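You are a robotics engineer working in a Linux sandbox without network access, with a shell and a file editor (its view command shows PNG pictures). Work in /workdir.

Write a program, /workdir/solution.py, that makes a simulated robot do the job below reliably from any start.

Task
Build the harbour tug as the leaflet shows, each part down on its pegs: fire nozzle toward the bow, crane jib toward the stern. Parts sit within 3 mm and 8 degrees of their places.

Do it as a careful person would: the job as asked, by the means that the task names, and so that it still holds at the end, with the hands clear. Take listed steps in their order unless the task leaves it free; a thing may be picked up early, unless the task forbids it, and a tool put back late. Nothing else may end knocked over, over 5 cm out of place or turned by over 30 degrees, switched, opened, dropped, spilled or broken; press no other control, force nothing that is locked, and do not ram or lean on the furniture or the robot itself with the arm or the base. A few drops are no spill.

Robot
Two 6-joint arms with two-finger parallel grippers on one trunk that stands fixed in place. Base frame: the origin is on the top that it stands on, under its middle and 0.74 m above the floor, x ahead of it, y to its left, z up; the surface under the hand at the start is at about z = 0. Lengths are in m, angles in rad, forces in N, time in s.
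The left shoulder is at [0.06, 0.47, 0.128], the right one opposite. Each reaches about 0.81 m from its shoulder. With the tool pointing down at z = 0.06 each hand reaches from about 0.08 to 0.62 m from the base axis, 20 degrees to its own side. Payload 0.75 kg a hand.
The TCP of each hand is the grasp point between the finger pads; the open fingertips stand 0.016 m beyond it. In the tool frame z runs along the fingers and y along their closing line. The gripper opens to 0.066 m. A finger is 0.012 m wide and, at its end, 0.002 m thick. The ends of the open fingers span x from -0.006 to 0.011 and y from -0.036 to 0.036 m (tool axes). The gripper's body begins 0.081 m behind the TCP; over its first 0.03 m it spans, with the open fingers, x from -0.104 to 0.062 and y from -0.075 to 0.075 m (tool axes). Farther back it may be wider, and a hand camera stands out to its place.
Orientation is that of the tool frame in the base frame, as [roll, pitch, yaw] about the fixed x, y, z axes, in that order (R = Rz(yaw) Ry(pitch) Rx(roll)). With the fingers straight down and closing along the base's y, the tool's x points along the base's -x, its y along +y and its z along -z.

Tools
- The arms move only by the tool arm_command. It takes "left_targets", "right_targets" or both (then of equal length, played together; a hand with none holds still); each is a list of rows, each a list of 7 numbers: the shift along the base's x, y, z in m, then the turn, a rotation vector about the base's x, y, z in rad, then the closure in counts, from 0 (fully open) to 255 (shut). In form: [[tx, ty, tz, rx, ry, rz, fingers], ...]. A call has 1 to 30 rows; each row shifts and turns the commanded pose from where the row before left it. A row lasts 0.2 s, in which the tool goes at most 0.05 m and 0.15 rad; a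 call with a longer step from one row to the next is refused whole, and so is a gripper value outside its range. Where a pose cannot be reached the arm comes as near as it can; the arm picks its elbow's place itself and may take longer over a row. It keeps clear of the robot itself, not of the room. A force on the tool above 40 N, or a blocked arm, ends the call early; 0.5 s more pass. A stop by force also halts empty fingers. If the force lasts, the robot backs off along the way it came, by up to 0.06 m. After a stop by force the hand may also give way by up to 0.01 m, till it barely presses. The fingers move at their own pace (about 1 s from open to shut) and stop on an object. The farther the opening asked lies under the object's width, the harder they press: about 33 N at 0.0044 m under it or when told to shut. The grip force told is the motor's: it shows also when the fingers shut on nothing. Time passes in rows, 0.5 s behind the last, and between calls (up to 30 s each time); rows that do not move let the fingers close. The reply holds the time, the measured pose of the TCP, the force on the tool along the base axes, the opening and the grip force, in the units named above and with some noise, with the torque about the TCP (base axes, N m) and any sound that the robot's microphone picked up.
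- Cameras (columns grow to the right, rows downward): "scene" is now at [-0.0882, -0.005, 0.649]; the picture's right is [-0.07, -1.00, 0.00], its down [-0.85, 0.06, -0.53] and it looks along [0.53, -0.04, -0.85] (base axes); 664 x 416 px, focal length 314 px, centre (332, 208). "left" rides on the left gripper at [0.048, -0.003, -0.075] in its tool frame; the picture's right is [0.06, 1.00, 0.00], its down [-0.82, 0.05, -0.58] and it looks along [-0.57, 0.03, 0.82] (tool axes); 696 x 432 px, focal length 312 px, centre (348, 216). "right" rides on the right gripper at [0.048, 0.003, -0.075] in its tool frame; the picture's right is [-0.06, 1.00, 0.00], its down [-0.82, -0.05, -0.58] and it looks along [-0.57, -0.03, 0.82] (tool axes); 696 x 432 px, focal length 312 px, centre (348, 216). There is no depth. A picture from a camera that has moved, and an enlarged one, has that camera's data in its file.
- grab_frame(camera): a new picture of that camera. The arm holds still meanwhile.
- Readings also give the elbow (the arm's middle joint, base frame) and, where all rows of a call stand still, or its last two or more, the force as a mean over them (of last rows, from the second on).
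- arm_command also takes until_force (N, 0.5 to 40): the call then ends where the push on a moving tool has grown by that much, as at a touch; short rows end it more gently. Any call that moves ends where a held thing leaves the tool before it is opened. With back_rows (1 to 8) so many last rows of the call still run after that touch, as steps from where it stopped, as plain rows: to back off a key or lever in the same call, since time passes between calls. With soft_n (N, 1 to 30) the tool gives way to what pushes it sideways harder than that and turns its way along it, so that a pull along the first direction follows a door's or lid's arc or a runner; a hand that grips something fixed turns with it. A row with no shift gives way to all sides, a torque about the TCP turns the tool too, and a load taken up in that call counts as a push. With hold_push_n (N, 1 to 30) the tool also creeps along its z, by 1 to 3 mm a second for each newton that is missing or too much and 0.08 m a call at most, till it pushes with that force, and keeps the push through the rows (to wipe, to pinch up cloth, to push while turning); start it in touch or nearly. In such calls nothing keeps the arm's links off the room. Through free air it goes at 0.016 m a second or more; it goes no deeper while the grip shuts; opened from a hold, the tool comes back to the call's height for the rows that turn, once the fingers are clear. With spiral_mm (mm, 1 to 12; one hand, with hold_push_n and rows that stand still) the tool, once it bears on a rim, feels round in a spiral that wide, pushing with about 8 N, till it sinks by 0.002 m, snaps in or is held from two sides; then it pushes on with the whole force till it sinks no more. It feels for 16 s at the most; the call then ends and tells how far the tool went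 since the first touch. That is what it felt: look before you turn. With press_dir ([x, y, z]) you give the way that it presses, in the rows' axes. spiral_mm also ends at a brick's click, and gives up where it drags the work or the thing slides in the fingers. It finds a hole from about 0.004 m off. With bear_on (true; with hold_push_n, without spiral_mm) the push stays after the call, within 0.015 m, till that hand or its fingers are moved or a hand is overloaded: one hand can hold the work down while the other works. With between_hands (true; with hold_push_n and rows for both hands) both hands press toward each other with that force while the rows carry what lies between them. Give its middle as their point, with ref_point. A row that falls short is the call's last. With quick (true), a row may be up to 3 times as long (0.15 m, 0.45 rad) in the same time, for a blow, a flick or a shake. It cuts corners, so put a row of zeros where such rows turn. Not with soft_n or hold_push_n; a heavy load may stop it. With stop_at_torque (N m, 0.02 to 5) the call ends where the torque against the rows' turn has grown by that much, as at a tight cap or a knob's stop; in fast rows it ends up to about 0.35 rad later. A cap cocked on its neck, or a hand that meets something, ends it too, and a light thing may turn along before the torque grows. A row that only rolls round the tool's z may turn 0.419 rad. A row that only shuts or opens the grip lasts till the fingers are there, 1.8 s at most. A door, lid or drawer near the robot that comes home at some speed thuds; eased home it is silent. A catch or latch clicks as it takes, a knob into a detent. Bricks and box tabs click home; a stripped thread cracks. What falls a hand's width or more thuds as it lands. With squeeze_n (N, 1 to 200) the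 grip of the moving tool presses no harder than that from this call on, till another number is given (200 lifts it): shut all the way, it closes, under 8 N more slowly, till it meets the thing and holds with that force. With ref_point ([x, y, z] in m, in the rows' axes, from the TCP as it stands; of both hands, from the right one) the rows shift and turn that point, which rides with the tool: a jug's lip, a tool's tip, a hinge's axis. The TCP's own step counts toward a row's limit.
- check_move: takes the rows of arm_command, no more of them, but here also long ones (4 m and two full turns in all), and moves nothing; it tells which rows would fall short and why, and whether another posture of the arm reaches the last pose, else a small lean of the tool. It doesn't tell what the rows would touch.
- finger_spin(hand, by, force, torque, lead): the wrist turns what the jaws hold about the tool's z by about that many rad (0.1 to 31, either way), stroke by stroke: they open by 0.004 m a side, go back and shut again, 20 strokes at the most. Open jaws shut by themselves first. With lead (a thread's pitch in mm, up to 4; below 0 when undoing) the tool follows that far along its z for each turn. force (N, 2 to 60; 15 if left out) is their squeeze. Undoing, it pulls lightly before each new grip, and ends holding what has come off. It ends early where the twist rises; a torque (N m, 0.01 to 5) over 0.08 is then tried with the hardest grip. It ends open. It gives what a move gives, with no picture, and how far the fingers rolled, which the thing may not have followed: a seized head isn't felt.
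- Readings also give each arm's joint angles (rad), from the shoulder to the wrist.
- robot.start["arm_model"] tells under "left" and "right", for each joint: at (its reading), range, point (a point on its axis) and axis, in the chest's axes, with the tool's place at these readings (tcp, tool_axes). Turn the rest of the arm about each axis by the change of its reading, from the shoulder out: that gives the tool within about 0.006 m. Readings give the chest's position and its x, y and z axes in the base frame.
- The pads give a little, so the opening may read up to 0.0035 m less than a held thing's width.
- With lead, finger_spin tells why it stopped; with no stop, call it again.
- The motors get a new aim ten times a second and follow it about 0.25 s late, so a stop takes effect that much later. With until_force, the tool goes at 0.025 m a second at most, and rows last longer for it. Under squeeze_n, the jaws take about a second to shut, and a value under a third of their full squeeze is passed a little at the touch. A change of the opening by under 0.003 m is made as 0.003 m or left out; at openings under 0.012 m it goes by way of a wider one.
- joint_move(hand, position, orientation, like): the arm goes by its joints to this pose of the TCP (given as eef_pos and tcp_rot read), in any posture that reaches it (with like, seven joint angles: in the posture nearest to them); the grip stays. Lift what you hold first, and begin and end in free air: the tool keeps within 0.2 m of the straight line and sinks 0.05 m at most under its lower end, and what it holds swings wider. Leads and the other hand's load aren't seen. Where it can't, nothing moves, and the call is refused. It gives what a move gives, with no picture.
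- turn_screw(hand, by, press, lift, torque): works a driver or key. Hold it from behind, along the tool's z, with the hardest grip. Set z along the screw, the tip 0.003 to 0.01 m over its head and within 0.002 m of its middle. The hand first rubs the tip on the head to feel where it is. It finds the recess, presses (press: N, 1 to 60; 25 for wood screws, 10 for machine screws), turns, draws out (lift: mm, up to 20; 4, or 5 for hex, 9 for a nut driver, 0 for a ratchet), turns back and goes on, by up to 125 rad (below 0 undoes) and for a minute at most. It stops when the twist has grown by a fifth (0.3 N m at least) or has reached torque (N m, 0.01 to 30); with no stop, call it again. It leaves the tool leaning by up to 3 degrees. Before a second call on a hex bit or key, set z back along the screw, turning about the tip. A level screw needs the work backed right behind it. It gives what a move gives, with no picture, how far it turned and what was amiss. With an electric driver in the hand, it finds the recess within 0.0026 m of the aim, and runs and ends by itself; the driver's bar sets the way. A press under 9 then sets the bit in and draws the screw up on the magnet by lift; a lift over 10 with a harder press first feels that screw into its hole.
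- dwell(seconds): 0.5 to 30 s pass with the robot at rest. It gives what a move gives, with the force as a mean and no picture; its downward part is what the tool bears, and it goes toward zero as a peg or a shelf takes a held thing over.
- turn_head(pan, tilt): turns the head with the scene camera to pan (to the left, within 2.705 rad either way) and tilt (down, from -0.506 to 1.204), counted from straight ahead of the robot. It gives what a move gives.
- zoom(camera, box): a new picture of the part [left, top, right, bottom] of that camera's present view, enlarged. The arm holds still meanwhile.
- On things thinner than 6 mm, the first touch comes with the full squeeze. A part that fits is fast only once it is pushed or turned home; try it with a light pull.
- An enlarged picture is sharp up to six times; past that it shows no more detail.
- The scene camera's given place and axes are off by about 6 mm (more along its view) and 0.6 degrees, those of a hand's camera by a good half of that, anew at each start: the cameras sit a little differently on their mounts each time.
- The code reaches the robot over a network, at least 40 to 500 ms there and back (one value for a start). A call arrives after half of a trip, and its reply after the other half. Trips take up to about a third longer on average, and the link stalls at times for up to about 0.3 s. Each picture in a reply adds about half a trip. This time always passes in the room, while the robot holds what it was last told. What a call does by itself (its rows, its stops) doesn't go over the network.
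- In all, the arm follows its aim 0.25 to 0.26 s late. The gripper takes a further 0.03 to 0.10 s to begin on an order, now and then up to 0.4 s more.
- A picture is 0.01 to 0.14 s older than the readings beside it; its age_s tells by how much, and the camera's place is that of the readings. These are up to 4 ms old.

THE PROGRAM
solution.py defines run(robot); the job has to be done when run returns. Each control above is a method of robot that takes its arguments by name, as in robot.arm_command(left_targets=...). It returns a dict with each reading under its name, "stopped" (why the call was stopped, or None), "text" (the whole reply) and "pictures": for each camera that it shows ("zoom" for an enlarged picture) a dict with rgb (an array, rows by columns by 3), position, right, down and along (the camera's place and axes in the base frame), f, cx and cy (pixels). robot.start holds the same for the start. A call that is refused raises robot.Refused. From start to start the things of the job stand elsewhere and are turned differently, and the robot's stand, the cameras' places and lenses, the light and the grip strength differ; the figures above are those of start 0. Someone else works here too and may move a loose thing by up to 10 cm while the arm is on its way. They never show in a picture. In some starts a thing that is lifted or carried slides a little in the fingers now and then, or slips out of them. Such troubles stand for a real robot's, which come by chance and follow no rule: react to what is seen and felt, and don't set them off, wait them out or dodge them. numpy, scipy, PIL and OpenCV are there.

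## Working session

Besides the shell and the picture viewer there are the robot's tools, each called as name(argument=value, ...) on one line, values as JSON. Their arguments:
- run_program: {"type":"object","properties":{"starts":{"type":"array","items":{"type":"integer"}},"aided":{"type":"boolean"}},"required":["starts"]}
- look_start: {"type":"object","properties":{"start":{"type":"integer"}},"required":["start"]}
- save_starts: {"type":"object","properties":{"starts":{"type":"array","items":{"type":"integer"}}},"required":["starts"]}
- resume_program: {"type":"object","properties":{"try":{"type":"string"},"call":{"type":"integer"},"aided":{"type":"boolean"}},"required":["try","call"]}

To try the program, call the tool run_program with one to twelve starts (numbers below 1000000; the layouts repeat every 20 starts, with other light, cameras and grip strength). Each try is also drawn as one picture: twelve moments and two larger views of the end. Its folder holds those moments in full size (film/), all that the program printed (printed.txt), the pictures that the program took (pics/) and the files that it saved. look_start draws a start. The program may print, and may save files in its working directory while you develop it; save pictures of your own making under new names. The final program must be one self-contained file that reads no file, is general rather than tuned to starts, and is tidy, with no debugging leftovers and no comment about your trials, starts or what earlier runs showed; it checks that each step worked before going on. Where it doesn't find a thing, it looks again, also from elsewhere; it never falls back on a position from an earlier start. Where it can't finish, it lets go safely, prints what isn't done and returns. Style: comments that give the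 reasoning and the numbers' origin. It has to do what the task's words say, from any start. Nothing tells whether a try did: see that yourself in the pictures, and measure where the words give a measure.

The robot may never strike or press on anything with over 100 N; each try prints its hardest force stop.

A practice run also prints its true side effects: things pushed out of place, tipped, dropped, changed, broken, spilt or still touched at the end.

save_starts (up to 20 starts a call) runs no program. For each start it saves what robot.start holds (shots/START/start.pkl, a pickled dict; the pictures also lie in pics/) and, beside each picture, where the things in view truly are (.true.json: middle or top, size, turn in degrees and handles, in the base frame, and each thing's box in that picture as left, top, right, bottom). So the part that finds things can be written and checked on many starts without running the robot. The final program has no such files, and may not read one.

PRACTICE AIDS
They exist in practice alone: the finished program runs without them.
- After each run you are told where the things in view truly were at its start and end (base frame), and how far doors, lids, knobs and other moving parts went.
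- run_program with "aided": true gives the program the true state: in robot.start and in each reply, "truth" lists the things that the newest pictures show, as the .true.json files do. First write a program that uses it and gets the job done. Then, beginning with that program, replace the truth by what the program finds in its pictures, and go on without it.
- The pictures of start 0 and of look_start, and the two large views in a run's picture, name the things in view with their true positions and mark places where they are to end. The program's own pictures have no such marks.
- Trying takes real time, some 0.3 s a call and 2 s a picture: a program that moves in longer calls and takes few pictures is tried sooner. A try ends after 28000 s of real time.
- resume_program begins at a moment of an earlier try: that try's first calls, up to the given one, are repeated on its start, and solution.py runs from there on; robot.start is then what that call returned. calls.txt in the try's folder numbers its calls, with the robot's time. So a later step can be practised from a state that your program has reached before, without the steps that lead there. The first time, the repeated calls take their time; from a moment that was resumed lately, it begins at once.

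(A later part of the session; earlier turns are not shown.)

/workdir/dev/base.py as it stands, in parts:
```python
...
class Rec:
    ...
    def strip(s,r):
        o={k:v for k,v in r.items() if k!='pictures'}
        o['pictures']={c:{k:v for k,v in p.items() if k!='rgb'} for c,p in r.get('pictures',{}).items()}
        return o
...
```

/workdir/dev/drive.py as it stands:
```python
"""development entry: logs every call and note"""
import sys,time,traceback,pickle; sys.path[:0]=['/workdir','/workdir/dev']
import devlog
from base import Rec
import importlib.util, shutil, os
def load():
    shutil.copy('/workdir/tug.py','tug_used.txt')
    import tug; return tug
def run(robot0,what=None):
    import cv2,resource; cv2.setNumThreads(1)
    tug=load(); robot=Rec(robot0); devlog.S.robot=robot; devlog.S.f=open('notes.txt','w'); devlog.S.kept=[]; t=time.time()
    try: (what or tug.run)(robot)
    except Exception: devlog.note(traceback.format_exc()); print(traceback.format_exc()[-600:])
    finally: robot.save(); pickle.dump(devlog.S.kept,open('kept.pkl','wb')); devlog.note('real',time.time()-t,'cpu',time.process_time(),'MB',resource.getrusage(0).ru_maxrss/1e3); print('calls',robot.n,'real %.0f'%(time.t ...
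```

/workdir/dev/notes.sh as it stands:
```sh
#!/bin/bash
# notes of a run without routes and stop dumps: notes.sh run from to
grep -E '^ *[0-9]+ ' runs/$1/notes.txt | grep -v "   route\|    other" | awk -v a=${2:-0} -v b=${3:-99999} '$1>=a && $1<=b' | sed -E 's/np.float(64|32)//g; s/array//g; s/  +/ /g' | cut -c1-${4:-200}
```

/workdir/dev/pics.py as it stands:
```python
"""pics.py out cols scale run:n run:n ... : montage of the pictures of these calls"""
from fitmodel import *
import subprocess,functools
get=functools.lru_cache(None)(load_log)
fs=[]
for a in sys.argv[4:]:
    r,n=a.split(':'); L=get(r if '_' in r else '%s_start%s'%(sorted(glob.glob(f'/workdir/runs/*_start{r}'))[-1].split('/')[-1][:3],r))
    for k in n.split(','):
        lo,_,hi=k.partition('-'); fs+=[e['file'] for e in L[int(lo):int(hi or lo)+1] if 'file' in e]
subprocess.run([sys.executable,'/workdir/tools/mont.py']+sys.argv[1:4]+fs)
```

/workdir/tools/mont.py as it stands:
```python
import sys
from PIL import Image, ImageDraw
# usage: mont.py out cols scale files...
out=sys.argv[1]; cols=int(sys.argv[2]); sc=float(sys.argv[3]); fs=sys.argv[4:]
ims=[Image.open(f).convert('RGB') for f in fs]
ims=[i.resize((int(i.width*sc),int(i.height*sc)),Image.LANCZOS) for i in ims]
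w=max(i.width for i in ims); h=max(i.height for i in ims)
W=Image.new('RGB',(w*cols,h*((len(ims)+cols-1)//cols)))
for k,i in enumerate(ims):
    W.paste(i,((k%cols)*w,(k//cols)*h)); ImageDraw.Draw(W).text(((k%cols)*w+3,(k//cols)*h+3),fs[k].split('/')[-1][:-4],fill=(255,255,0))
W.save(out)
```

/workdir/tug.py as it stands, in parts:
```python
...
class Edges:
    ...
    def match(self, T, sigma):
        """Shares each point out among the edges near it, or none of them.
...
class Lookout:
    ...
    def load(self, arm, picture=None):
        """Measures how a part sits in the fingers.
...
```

View /tmp/a.png

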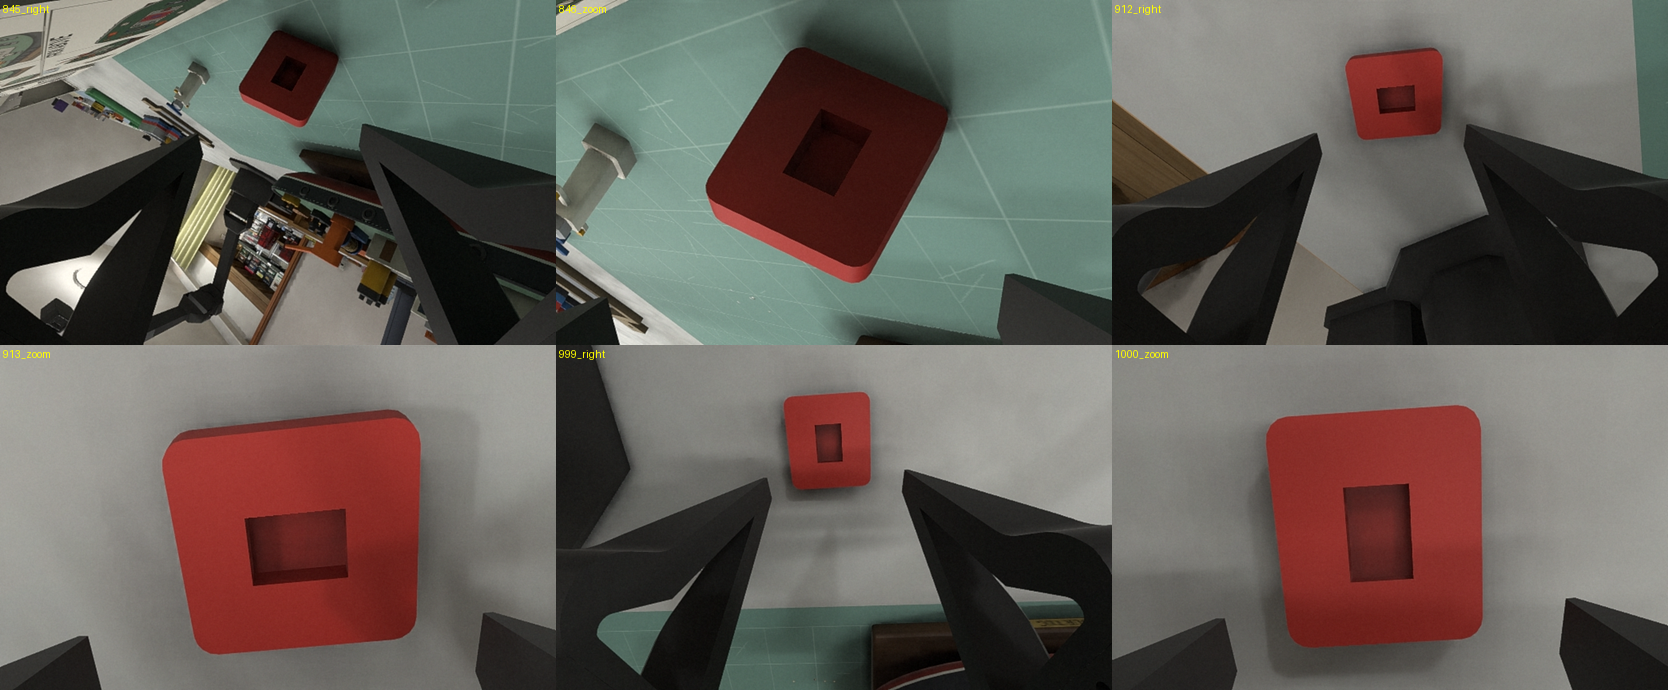

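```bash
cd /workdir; for s in 84 90 93 94 76; do echo == $s; n=$(grep MISHAP runs/023_start$s/notes.txt | awk '{print $1}'); for k in $n; do dev/notes.sh 023_start$s $((k-9)) $((k+1)) 170; echo; done; done; grep "cards" runs/023_start79/notes.txt | cut -c1-300; ./py dev/pics.py /tmp/a.png 3 0.8 023_start79:122-128
```

```text
== 84
 594 PICK lifeboat right cost 13.48 direct False width 21.23 lean 33.65 at [ 185.13 -542.66 -0.16 -0.06 -0.01 74.29] q [ 0.08 0.1 2.42 -0.51 1.15 2.1 ]
 596 part lifeboat q 0.62 [-2.93 -2.38 0.32 0.02 0.34 -0.44] z 0.16
 598 STOP clock: 663.4
 598 MISHAP the right arm was stopped: out of reach

1325 load q 0.68 [-0.44 -0.04 0.18 -0.15 -0.07 0.11]
1333 load q 0.66 [-0.09 -0.01 0.27 0.06 0.19 0.03]
1333 tug right q 0.54 reach 2.81 maha 5.36 [-0.49 1.31 0.25 0.16 -0.03 -0.16]
1333 tug right q 0.54 reach 29.80 maha 0.15 [-0.48 1.31 0.26 0.17 -0.04 -0.16]
1333 MISHAP the right camera doesn't find the tug

== 90
 372 stage 20 [ 0.09 1.36 1.16 -0.12 0.09 0.12]
 373 stage 12 [ 0.69 0.77 -0.3 -0.14 -0.05 -0.02]
 374 pushed 2 [ 0.55 0.03 -0.4 -0.08 -0.12 0.02]
 375 load q 0.68 [ 0.13 0. -0.49 0.08 0.96 -0.11]
 375 seen [ 0.05 0.02 -0.04 -0.2 0.84 0.07]
 381 tug right q 0.54 reach 2.56 maha 19.11 [ 0.13 0.01 -1.27 0.12 0.02 0.06]
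 381 tug right q 0.54 reach 29.31 maha 1.43 [ 0.12 0.04 -1.43 0.2 0.13 0.06]
 381 MISHAP the right camera doesn't find the tug

 409 pushed 2 [-3.22 -0.23 1.87 0.09 0.37 0.32]
 410 pushed 3 [-3.33 -0.16 1.75 0.19 0.6 0.15]
 411 pushed 7 [-3.91 0.3 1.99 0.42 1.15 -0.06]
 412 pushed 12 [-4.39 0.46 1.84 0.67 1.72 0.14]
 413 load q 0.50 [ 0.09 -0.15 0.05 0.62 -3.59 0.91]
 415 load q 0.79 [ -0.59 -0.14 -1.52 1.08 -10.46 0.75]
 415 seen [-1.16 0.1 2.47 -0.59 -8.75 0.22]
 418 load q 0.77 [ 1.1 0.07 0.44 -0.25 8.92 -0.15]
 418 tug right q 0.63 reach 2.64 maha 6.11 [-0.9 -0.21 -0.56 -0.16 -0.01 0.15]
 418 aim moved [-0.17 -0.35 2.09 -0.65 1.57 -0.54] q [1. 0.42 1.78 0.95 0.41 2. ]
 418 MISHAP the lifeboat can't be set in as it is held

== 93
 433 grip gap 25.40 of 26 [0.04 0. 1.41 0.06 0.23 0.03]
 435 load q 0.80 [-0.23 -0.05 0.04 -0.05 0.65 0. ]
 442 load q 0.75 [ 0.17 -0.01 -0.06 0.05 0.19 -0.03]
 442 tug right q 0.52 reach 2.79 maha 4.19 [ 0.56 1.17 -0.22 -0.05 0.03 0.04]
 442 tug right q 0.52 reach 29.52 maha 0.08 [ 0.56 1.18 -0.23 -0.11 0.02 0.05]
 442 MISHAP the right camera doesn't find the tug

== 94
 134 PICK bollard right cost 1.01 direct True width 13 lean 15.00 at [ 240.68 -339.56 -0.33 -0.11 -0.1 27.6 ] q [0.58 0.22 2.15 0.08 1. 0.07]
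 136 part bollard q 0.77 [ 7.55 -3.52 0.93 -0.52 -0.33 0.28] z 0.62
 138 pick miss [ 1.2 0.67 -0.22]
 139 grip gap 0.00 of 13 [-1.07 0.08 0.67 0.01 -0.08 -0.19]
 139 MISHAP the fingers haven't got the bollard by its sides

 139 grip gap 0.00 of 13 [-1.07 0.08 0.67 0.01 -0.08 -0.19]
 139 MISHAP the fingers haven't got the bollard by its sides
 146 PICK bollard right cost 1.13 direct True width 13 lean 30.00 at [ 249. -339.17 0.62 -0.54 -0.54 27.89] q [0.56 0.42 1.96 0.08 1.25 0.05]
 148 part bollard q 0.18 [13.17 8.22 0.49 0.14 -0.14 8.39] z 1.11
 148 MISHAP the bollard is no longer there

 784 part roof q 0.76 [ 1.61 2.41 0.09 -0.23 -0.9 0.16] z -0.09
 786 pick miss [0.83 0.43 0.42]
 787 grip gap 45.40 of 46 [-0.11 -0.39 0.39 -0.06 0.25 -0.26]
 789 load q 0.73 [-0.14 -0.07 0.32 0.04 -0.19 0.29]
 792 STOP clock: 1146.6
 792 MISHAP the right arm was stopped: stopped in row 6 (right hand): the held thing left the tool; the commanded pose is now the measured one
 793 LOST near [ 320.76 -358.47 90.95]

== 76
 434 tug right q 0.78 reach 2.55 maha 1.35 [-0.01 0.08 0.01 0.03 -0.1 -0.08]
 434 CHECK life raft q 0.75 [ 0.24 -0.23 0.18 0.03 0.04 0.01]
 441 PICK deckhouse left cost 5.14 direct False width 52 lean 0.00 at [447.54 100.02 1.36 -0.01 0.29 113.7 ] q [-0.76 0.93 0.94 0.01 1.27 -2.77]
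 443 part deckhouse q 0.09 [ 6.58 12.71 6.53 0.11 -0.73 1.12] z 7.91
 443 MISHAP the deckhouse is no longer there

 717 PICK fire nozzle right cost 11.02 direct False width 14.00 lean 30.00 at [ 188.49 -390.74 -0.04 0.03 -0.01 92.44] q [ 0.99 0.15 2.33 -0.28 1.13 -0.43]
 719 part fire nozzle q 0.76 [ 0.38 -3.33 0.51 0.06 0.14 -0.39] z 0.47
 719 MISHAP there is no room to grip the fire nozzle

  81 cards [(np.float32(0.79), array([548., -20.])), (np.float32(0.76), array([540., 555.])), (np.float32(0.49), array([ 548., -490.])), (np.float32(0.69), array([544., -15.])), (np.float32(0.66), array([ 544., -490.])), (np.float32(0.36), array([532., 550.]))] wall -832.00 1.00
```

```bash
cd /workdir; grep "PICK\|MISHAP\|SET DOWN" runs/023_start84/notes.txt | cut -c1-130
```

```text
 108 PICK bollard right cost 1.04 direct True width 13 lean 0.00 at [ 502.16 -161.57   -0.06   -0.01   -0.01   62.35] q [ 0.63  0.
 139 PICK bollard left cost 4.60 direct False width 22 lean 15.00 at [440.76  48.47  -0.04  -0.04  -0.02  26.89] q [-0.81  0.87  1
 158 SET DOWN bollard [120. -60.   0.  -0.  -0. -30.]
 173 PICK bollard right cost 0.13 direct True width 13 lean 0.00 at [120.38 -62.08   0.     0.     0.   -30.06] q [ 1.44  0.58  1.
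 200 PICK deck hatch right cost 9.52 direct False width 33.79 lean 21.48 at [ 556.46 -160.79    2.56   -0.22   -0.6    21.24] q [ 
 211 SET DOWN deck hatch [  90. -240.    0.   -0.   -0.   30.]
 222 PICK deck hatch right cost 0.26 direct True width 26 lean 0.00 at [  90.33 -239.2     0.      0.      0.     30.22] q [ 1.47 
 249 PICK towing post right cost 0.81 direct True width 15 lean 15.00 at [482.43 -44.01  -0.17   0.06  -0.08  99.47] q [ 0.87  1.0
 277 PICK towing winch right cost 0.28 direct True width 28 lean 0.00 at [ 389.6  -459.     -0.04   -0.08   -0.12  109.29] q [ 0.0
 313 PICK capstan right cost 0.40 direct True width 15 lean 15.00 at [ 176.66 -280.81   -0.01   -0.06   -0.03  129.55] q [ 1.27  0
 349 PICK anchor windlass left cost 0.68 direct True width 36 lean 15.00 at [301.04 305.71   0.03  -0.01  -0.09 133.94] q [-0.55  
 384 PICK crane post right cost 0.13 direct True width 13 lean 0.00 at [189.38 -73.44  -0.57  -0.44   0.06  93.42] q [ 1.28  0.58 
 594 PICK lifeboat right cost 13.48 direct False width 21.23 lean 33.65 at [ 185.13 -542.66   -0.16   -0.06   -0.01   74.29] q [ 0
 598 MISHAP the right arm was stopped: out of reach
 928 PICK lifeboat right cost 15.84 direct False width 38.62 lean 20.00 at [ 183.64 -539.19    0.16    0.34    0.16 -106.15] q [-0
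 941 SET DOWN lifeboat [  90. -240.    0.    0.    0.  180.]
 951 PICK lifeboat right cost 1.88 direct True width 19 lean 30.00 at [  90.52 -239.47    0.     -0.     -0.   -179.83] q [ 1.92  
 979 PICK life raft right cost 0.14 direct True width 14 lean 0.00 at [ 308.11 -492.35    1.96   -0.3    -0.33   10.45] q [-0.06  
1010 PICK life raft left cost 2.67 direct True width 14 lean 42.00 at [411.51 266.93  -0.07   0.05  -0.11  39.37] q [-0.25  0.82  
1091 PICK deckhouse left cost 3.08 direct True width 52 lean 30.00 at [404.31 164.35  -1.65   0.02  -0.19 -69.59] q [-0.82  1.05  
1119 PICK crane jib left cost 4.30 direct False width 15 lean 0.00 at [265.73 239.09  -0.25   0.16   0.55 174.25] q [-0.85  0.28  
1133 SET DOWN crane jib [120. -30.   0.   0.   0.   0.]
1148 PICK crane jib right cost 0.15 direct True width 15 lean 0.00 at [119.55 -31.59   0.     0.     0.    -0.03] q [ 1.45  0.66  
1175 PICK wheelhouse right cost 0.40 direct True width 40 lean 0.00 at [ 452.55 -160.6     2.72   -0.34   -0.05   92.66] q [ 0.69 
1202 PICK fire nozzle right cost 0.14 direct True width 14 lean 0.00 at [ 484.69 -425.31   -0.1    -0.05   -0.03   86.4 ] q [ 0.13
1231 PICK smoke stack right cost 0.15 direct True width 15 lean 0.00 at [ 121.15 -166.4    -2.86   -0.44   -0.13    4.78] q [ 1.39
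1259 PICK smoke stack right cost 0.58 direct True width 20 lean 15.00 at [500.59 -90.04   0.72  -0.87  -0.02 166.6 ] q [0.67 0.96 
1289 PICK roof right cost 0.46 direct True width 46 lean 0.00 at [ 417.   -627.84   -0.31   -0.01   -0.1    21.43] q [-0.39  0.52 
1318 PICK mast right cost 0.23 direct True width 13 lean 0.00 at [190.02  42.12  -2.12  -0.58   0.33  49.56] q [ 1.34  0.93  0.94 
1333 MISHAP the right camera doesn't find the tug
1346 SET DOWN mast [  90. -240.    0.    0.    0.    0.]
1358 PICK mast right cost 0.38 direct True width 13 lean 15.00 at [  91.25 -239.79    0.      0.      0.     -0.07] q [ 1.48  0.24
1390 PICK radar left cost 4.28 direct False width 14 lean 0.00 at [479.01 299.39  -0.7   -0.58   0.11 138.97] q [-0.39  0.67  1.42
1403 SET DOWN radar [120. -30.   0.  -0.   0.  30.]
1420 PICK radar right cost 0.14 direct True width 14 lean 0.00 at [120.59 -31.07   0.     0.     0.    30.04] q [ 1.46  0.67  1.44
```

View /tmp/a.png

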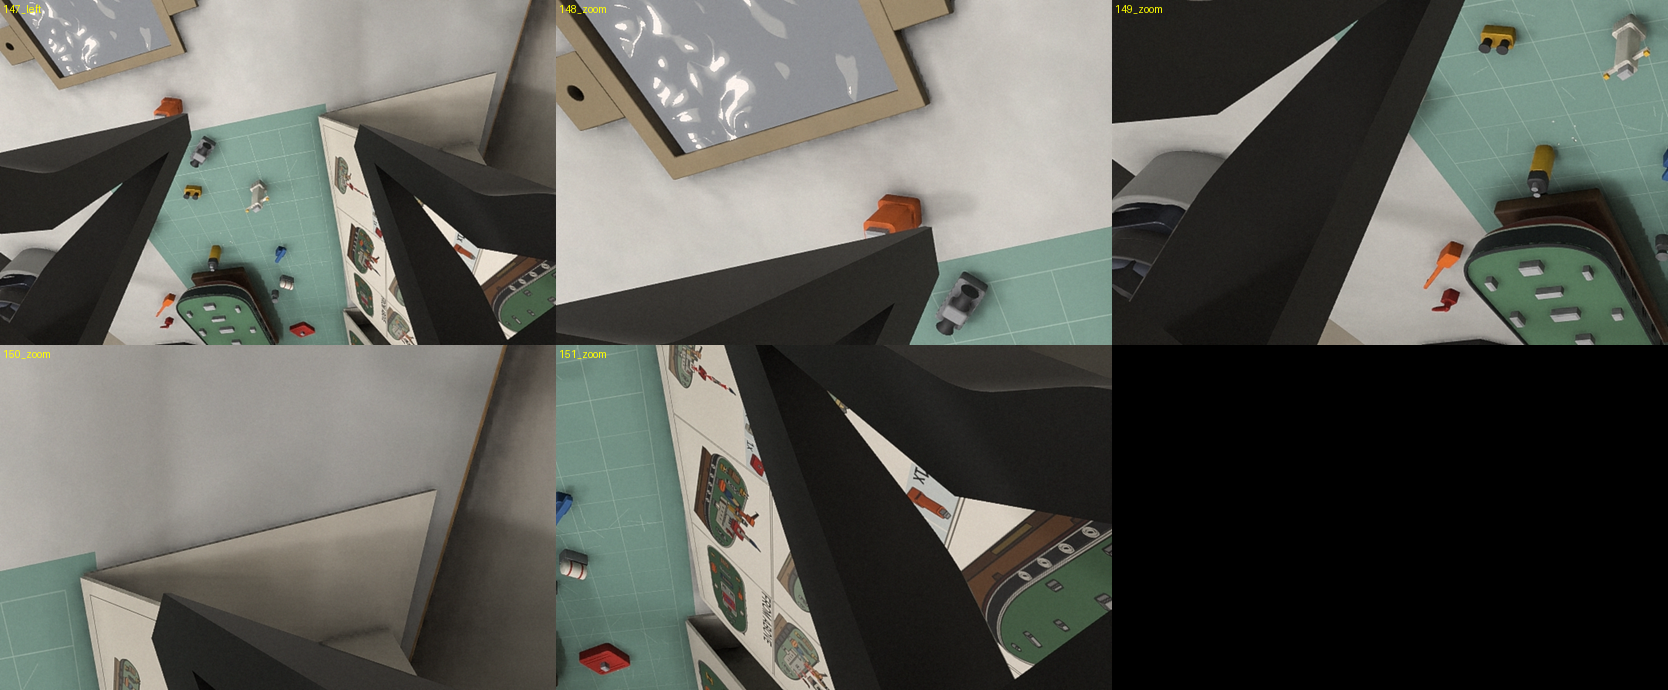

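```bash
cd /workdir; ./py dev/pics.py /tmp/b.png 3 0.8 023_start84:1332,1333 023_start90:380,381 023_start93:441,442; cat > dev/tugq.py <<'E'
import glob,re,numpy as np
Q=[]
for f in sorted(glob.glob('runs/02[1-9]_*/notes.txt')):
    q=[(float(m[2]),int(m[1]),float(m[3])) for l in open(f) for m in [re.match(r' *(\d+)    tug [lr]\w+ q ([\d.]+) reach [\d.]+ maha ([\d.]+)',l)] if m]
    a=np.array(q); print(f.split('/')[1],'med %.2f'%np.median(a[:,0]),'low',[(x,n,m) for x,n,m in sorted(q)[:3] if x<0.62],'maha',np.sort(a[:,2])[-2:])
E
./py dev/tugq.py
```

```text
021_start56 med 0.72 low [] maha [23.38 29.37]
021_start57 med 0.70 low [] maha [21.1  22.32]
021_start58 med 0.71 low [] maha [17.05 32.75]
021_start59 med 0.70 low [(0.61, 360, 3.19), (0.61, 404, 2.32)] maha [18.89 23.35]
021_start60 med 0.71 low [(0.58, 345, 4.3)] maha [19.04 19.35]
021_start61 med 0.75 low [] maha [15.2  23.39]
021_start64 med 0.72 low [] maha [20.02 21.3 ]
021_start69 med 0.71 low [(0.59, 511, 1.65), (0.61, 395, 6.29)] maha [12.97 14.08]
021_start71 med 0.73 low [] maha [38.7  64.31]
021_start72 med 0.73 low [(0.61, 675, 87.12)] maha [44.95 87.12]
021_start74 med 0.70 low [(0.47, 71, 10.45)] maha [20.61 25.77]
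021_start75 med 0.71 low [(0.6, 214, 2.97)] maha [25.85 29.1 ]
022_start41 med 0.73 low [(0.54, 876, 0.55), (0.54, 876, 10.87), (0.58, 498, 7.72)] maha [19.46 31.07]
022_start42 med 0.72 low [] maha [10.41 13.89]
022_start43 med 0.75 low [] maha [14.62 16.4 ]
022_start45 med 0.74 low [(0.59, 317, 18.07)] maha [32.43 32.93]
022_start47 med 0.75 low [] maha [22.07 27.36]
022_start48 med 0.74 low [(0.58, 146, 5.88), (0.58, 146, 56.48)] maha [53.59 56.48]
022_start50 med 0.71 low [(0.6, 651, 14.55)] maha [19.64 23.29]
022_start53 med 0.73 low [] maha [13.22 15.81]
022_start56 med 0.71 low [] maha [17.48 20.36]
022_start64 med 0.71 low [] maha [20.37 23.51]
023_start76 med 0.74 low [] maha [16.15 18.73]
023_start77 med 0.73 low [(0.61, 278, 5.66)] maha [12.32 12.6 ]
023_start78 med 0.71 low [] maha [14.55 16.56]
023_start79 med 0.74 low [] maha [13.98 14.46]
023_start82 med 0.72 low [] maha [17.21 20.13]
023_start84 med 0.68 low [(0.54, 1333, 0.15), (0.54, 1333, 5.36), (0.55, 1434, 5.25)] maha [45.15 48.2 ]
023_start87 med 0.72 low [] maha [16.62 20.46]
023_start88 med 0.72 low [(0.42, 683, 18.02), (0.57, 778, 27.28)] maha [35.17 44.17]
023_start90 med 0.69 low [(0.54, 381, 1.43), (0.54, 381, 19.11), (0.55, 309, 2.34)] maha [19.2  32.56]
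023_start91 med 0.77 low [] maha [8.94 9.63]
023_start93 med 0.72 low [(0.52, 442, 0.08), (0.52, 442, 4.19)] maha [7.02 7.47]
023_start94 med 0.71 low [(0.38, 66, 9.94), (0.61, 443, 2.3), (0.61, 730, 9.97)] maha [36.35 39.14]
```

View /tmp/b.png

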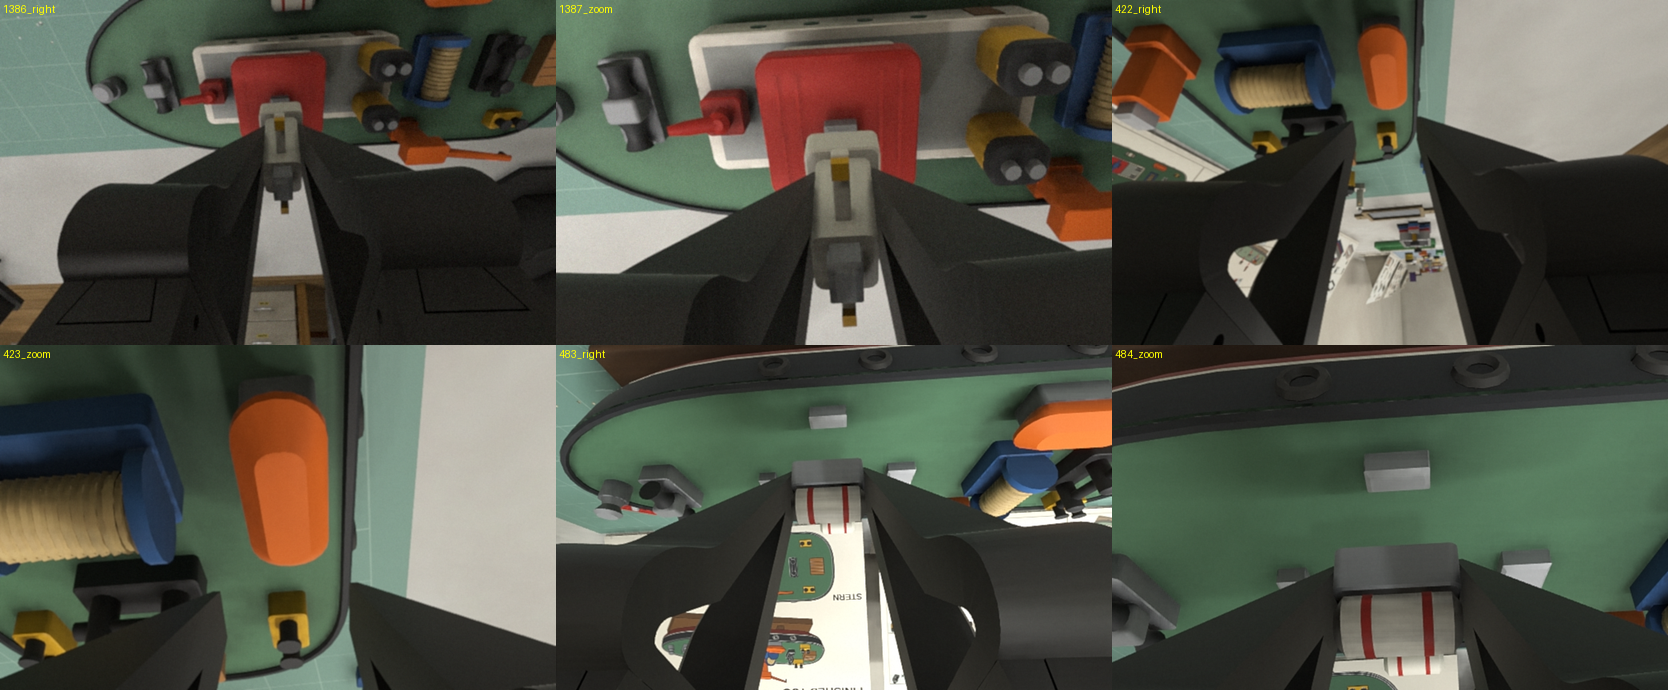

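```bash
cd /workdir; cat > dev/lost.py <<'E'
import glob,re,pickle,numpy as np
for f in sorted(glob.glob('runs/0[12]*/notes.txt')):
    run=f.split('/')[1]; L=open(f).read().split('\n'); name=None
    try: K=[k for k in pickle.load(open(f.replace('notes.txt','kept.pkl'),'rb')) if k['kind']=='room']; H=K[0]['hull']
    except Exception: H=None
    for i,l in enumerate(L):
        m=re.match(r' *(\d+) PICK (.*) (left|right) cost .* at (\[.*?\])',l)
        if m: name,n0,at=m[2],int(m[1]),m[4]
        if 'LOST near' in l and not any('DROP' in x for x in L[max(0,i-40):i]):
            p=np.array(l.split('[')[1].strip(' ]').split(),float); loc=(np.linalg.inv(H)@np.r_[p,1])[:3] if H is not None else p
            nxt=next((x for x in L[i:] if 'PICK' in x),'')
            m=re.match(r' *(\d+) PICK (.*) (left|right) cost .* at (\[.*?\])',nxt)
            print(run,name,'calls after pick',int(l.split()[0])-n0,'hull frame',loc.round(),'->',re.sub(' +',' ',m[4]) if m else None)
E
./py dev/lost.py; grep -l "Setback.*left the tool" runs/*/printed.txt | wc -l; ls runs | wc -l; cat dev/droptest.py
```

```text
019_start41 deckhouse calls after pick 7 hull frame [-360.   75.  -13.] -> [386.91 325.68 0.05 0.18 -0.17 127.2 ]
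019_start47 deckhouse calls after pick 7 hull frame [-326.   74.  -15.] -> [300.71 367.48 -0.43 0.17 -0.08 -71.95]
020_start48 roof calls after pick 7 hull frame [110. 230. -21.] -> [485.86 -48.21 0.33 -0.22 -0.03 100.44]
022_start41 roof calls after pick 11 hull frame [ 52.  78. 104.] -> [500.01 -98.99 -0.83 -0.08 -0.24 177.25]
022_start43 roof calls after pick 11 hull frame [104.  66.  90.] -> [ 408.53 -343.99 16.44 -156.07 -42.55 7.52]
022_start64 deckhouse calls after pick 12 hull frame [349. -73. 102.] -> [367.2 163.52 1.17 0.66 -0.05 -84.76]
023_start77 wheelhouse calls after pick 10 hull frame [430.  22.  13.] -> [ 285.72 -486.41 -0.21 0.1 -0.09 97.04]
023_start77 roof calls after pick 11 hull frame [ 46.  41. 103.] -> [485.22 -1.34 25.11 30.29 85.72 -29.29]
023_start91 deck hatch calls after pick 51 hull frame [-263. -220.  -21.] -> [ 75.36 261.24 12.27 -148.98 84.94 6.15]
023_start94 roof calls after pick 11 hull frame [324.  22.  25.] -> [ 341.83 -375.91 -0.16 0.14 -0.08 66.29]
10
72
"""development only: drops some parts on purpose, to practise picking up fallen ones"""
import sys,os,re; sys.path[:0]=['/workdir','/workdir/dev']
import drive, devlog
def what(robot):
    import tug, numpy as np
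    b=tug.Builder(robot); rng=np.random.default_rng(int(abs(robot.start['left_eef_pos'][1])*1e5))
    drops={tug.LEAFLET[k] for k in rng.choice([0,1,2,3,5,6,7,7,8,9,10,14,15,16,16,18,18,19],5)}
    devlog.note('DROPS',[s.name for s in drops],os.getcwd())
    build_in=b.build_in
    def bi(arm,step):
        if step in drops and np.hypot(*arm.tool[:2,3])>200:
            drops.discard(step)
            for lean in rng.permutation([-35,35]):
                T=tug.raised(arm.tool,15)@tug.twist((0,0,0,0,lean*tug.DEG,0))
                if arm.reaches(T) and b.room.clearance(arm,T,arm.gap+15,arm.load)>12 and not arm.refusals([T],arm.gap+15):
                    arm.move(T,pace=10); break
            devlog.note('TEST DROP',step.name,devlog.tw(arm.tool@arm.load.pose))
            arm.grip(min(65,arm.gap+18)); raise tug.Mishap('test drop of the '+step.name)
        build_in(arm,step)
    b.build_in=bi
    persist=b.persist
    def p(action,*a):
        ok=persist(action,*a)
        if not ok and action==b.do: print('GIVEN UP',a[0].name); drops.clear(); return a[0].name not in ('crane post','deckhouse','wheelhouse','roof','mast') and (b.room.built.__setitem__(a[0],tug.pose((0,0,-60))) or True)
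        return ok
    b.persist=p
    b.build()
    print('left',[s.name for s in tug.LEAFLET if s not in b.room.built])
def run(robot): drive.run(robot,what)
```

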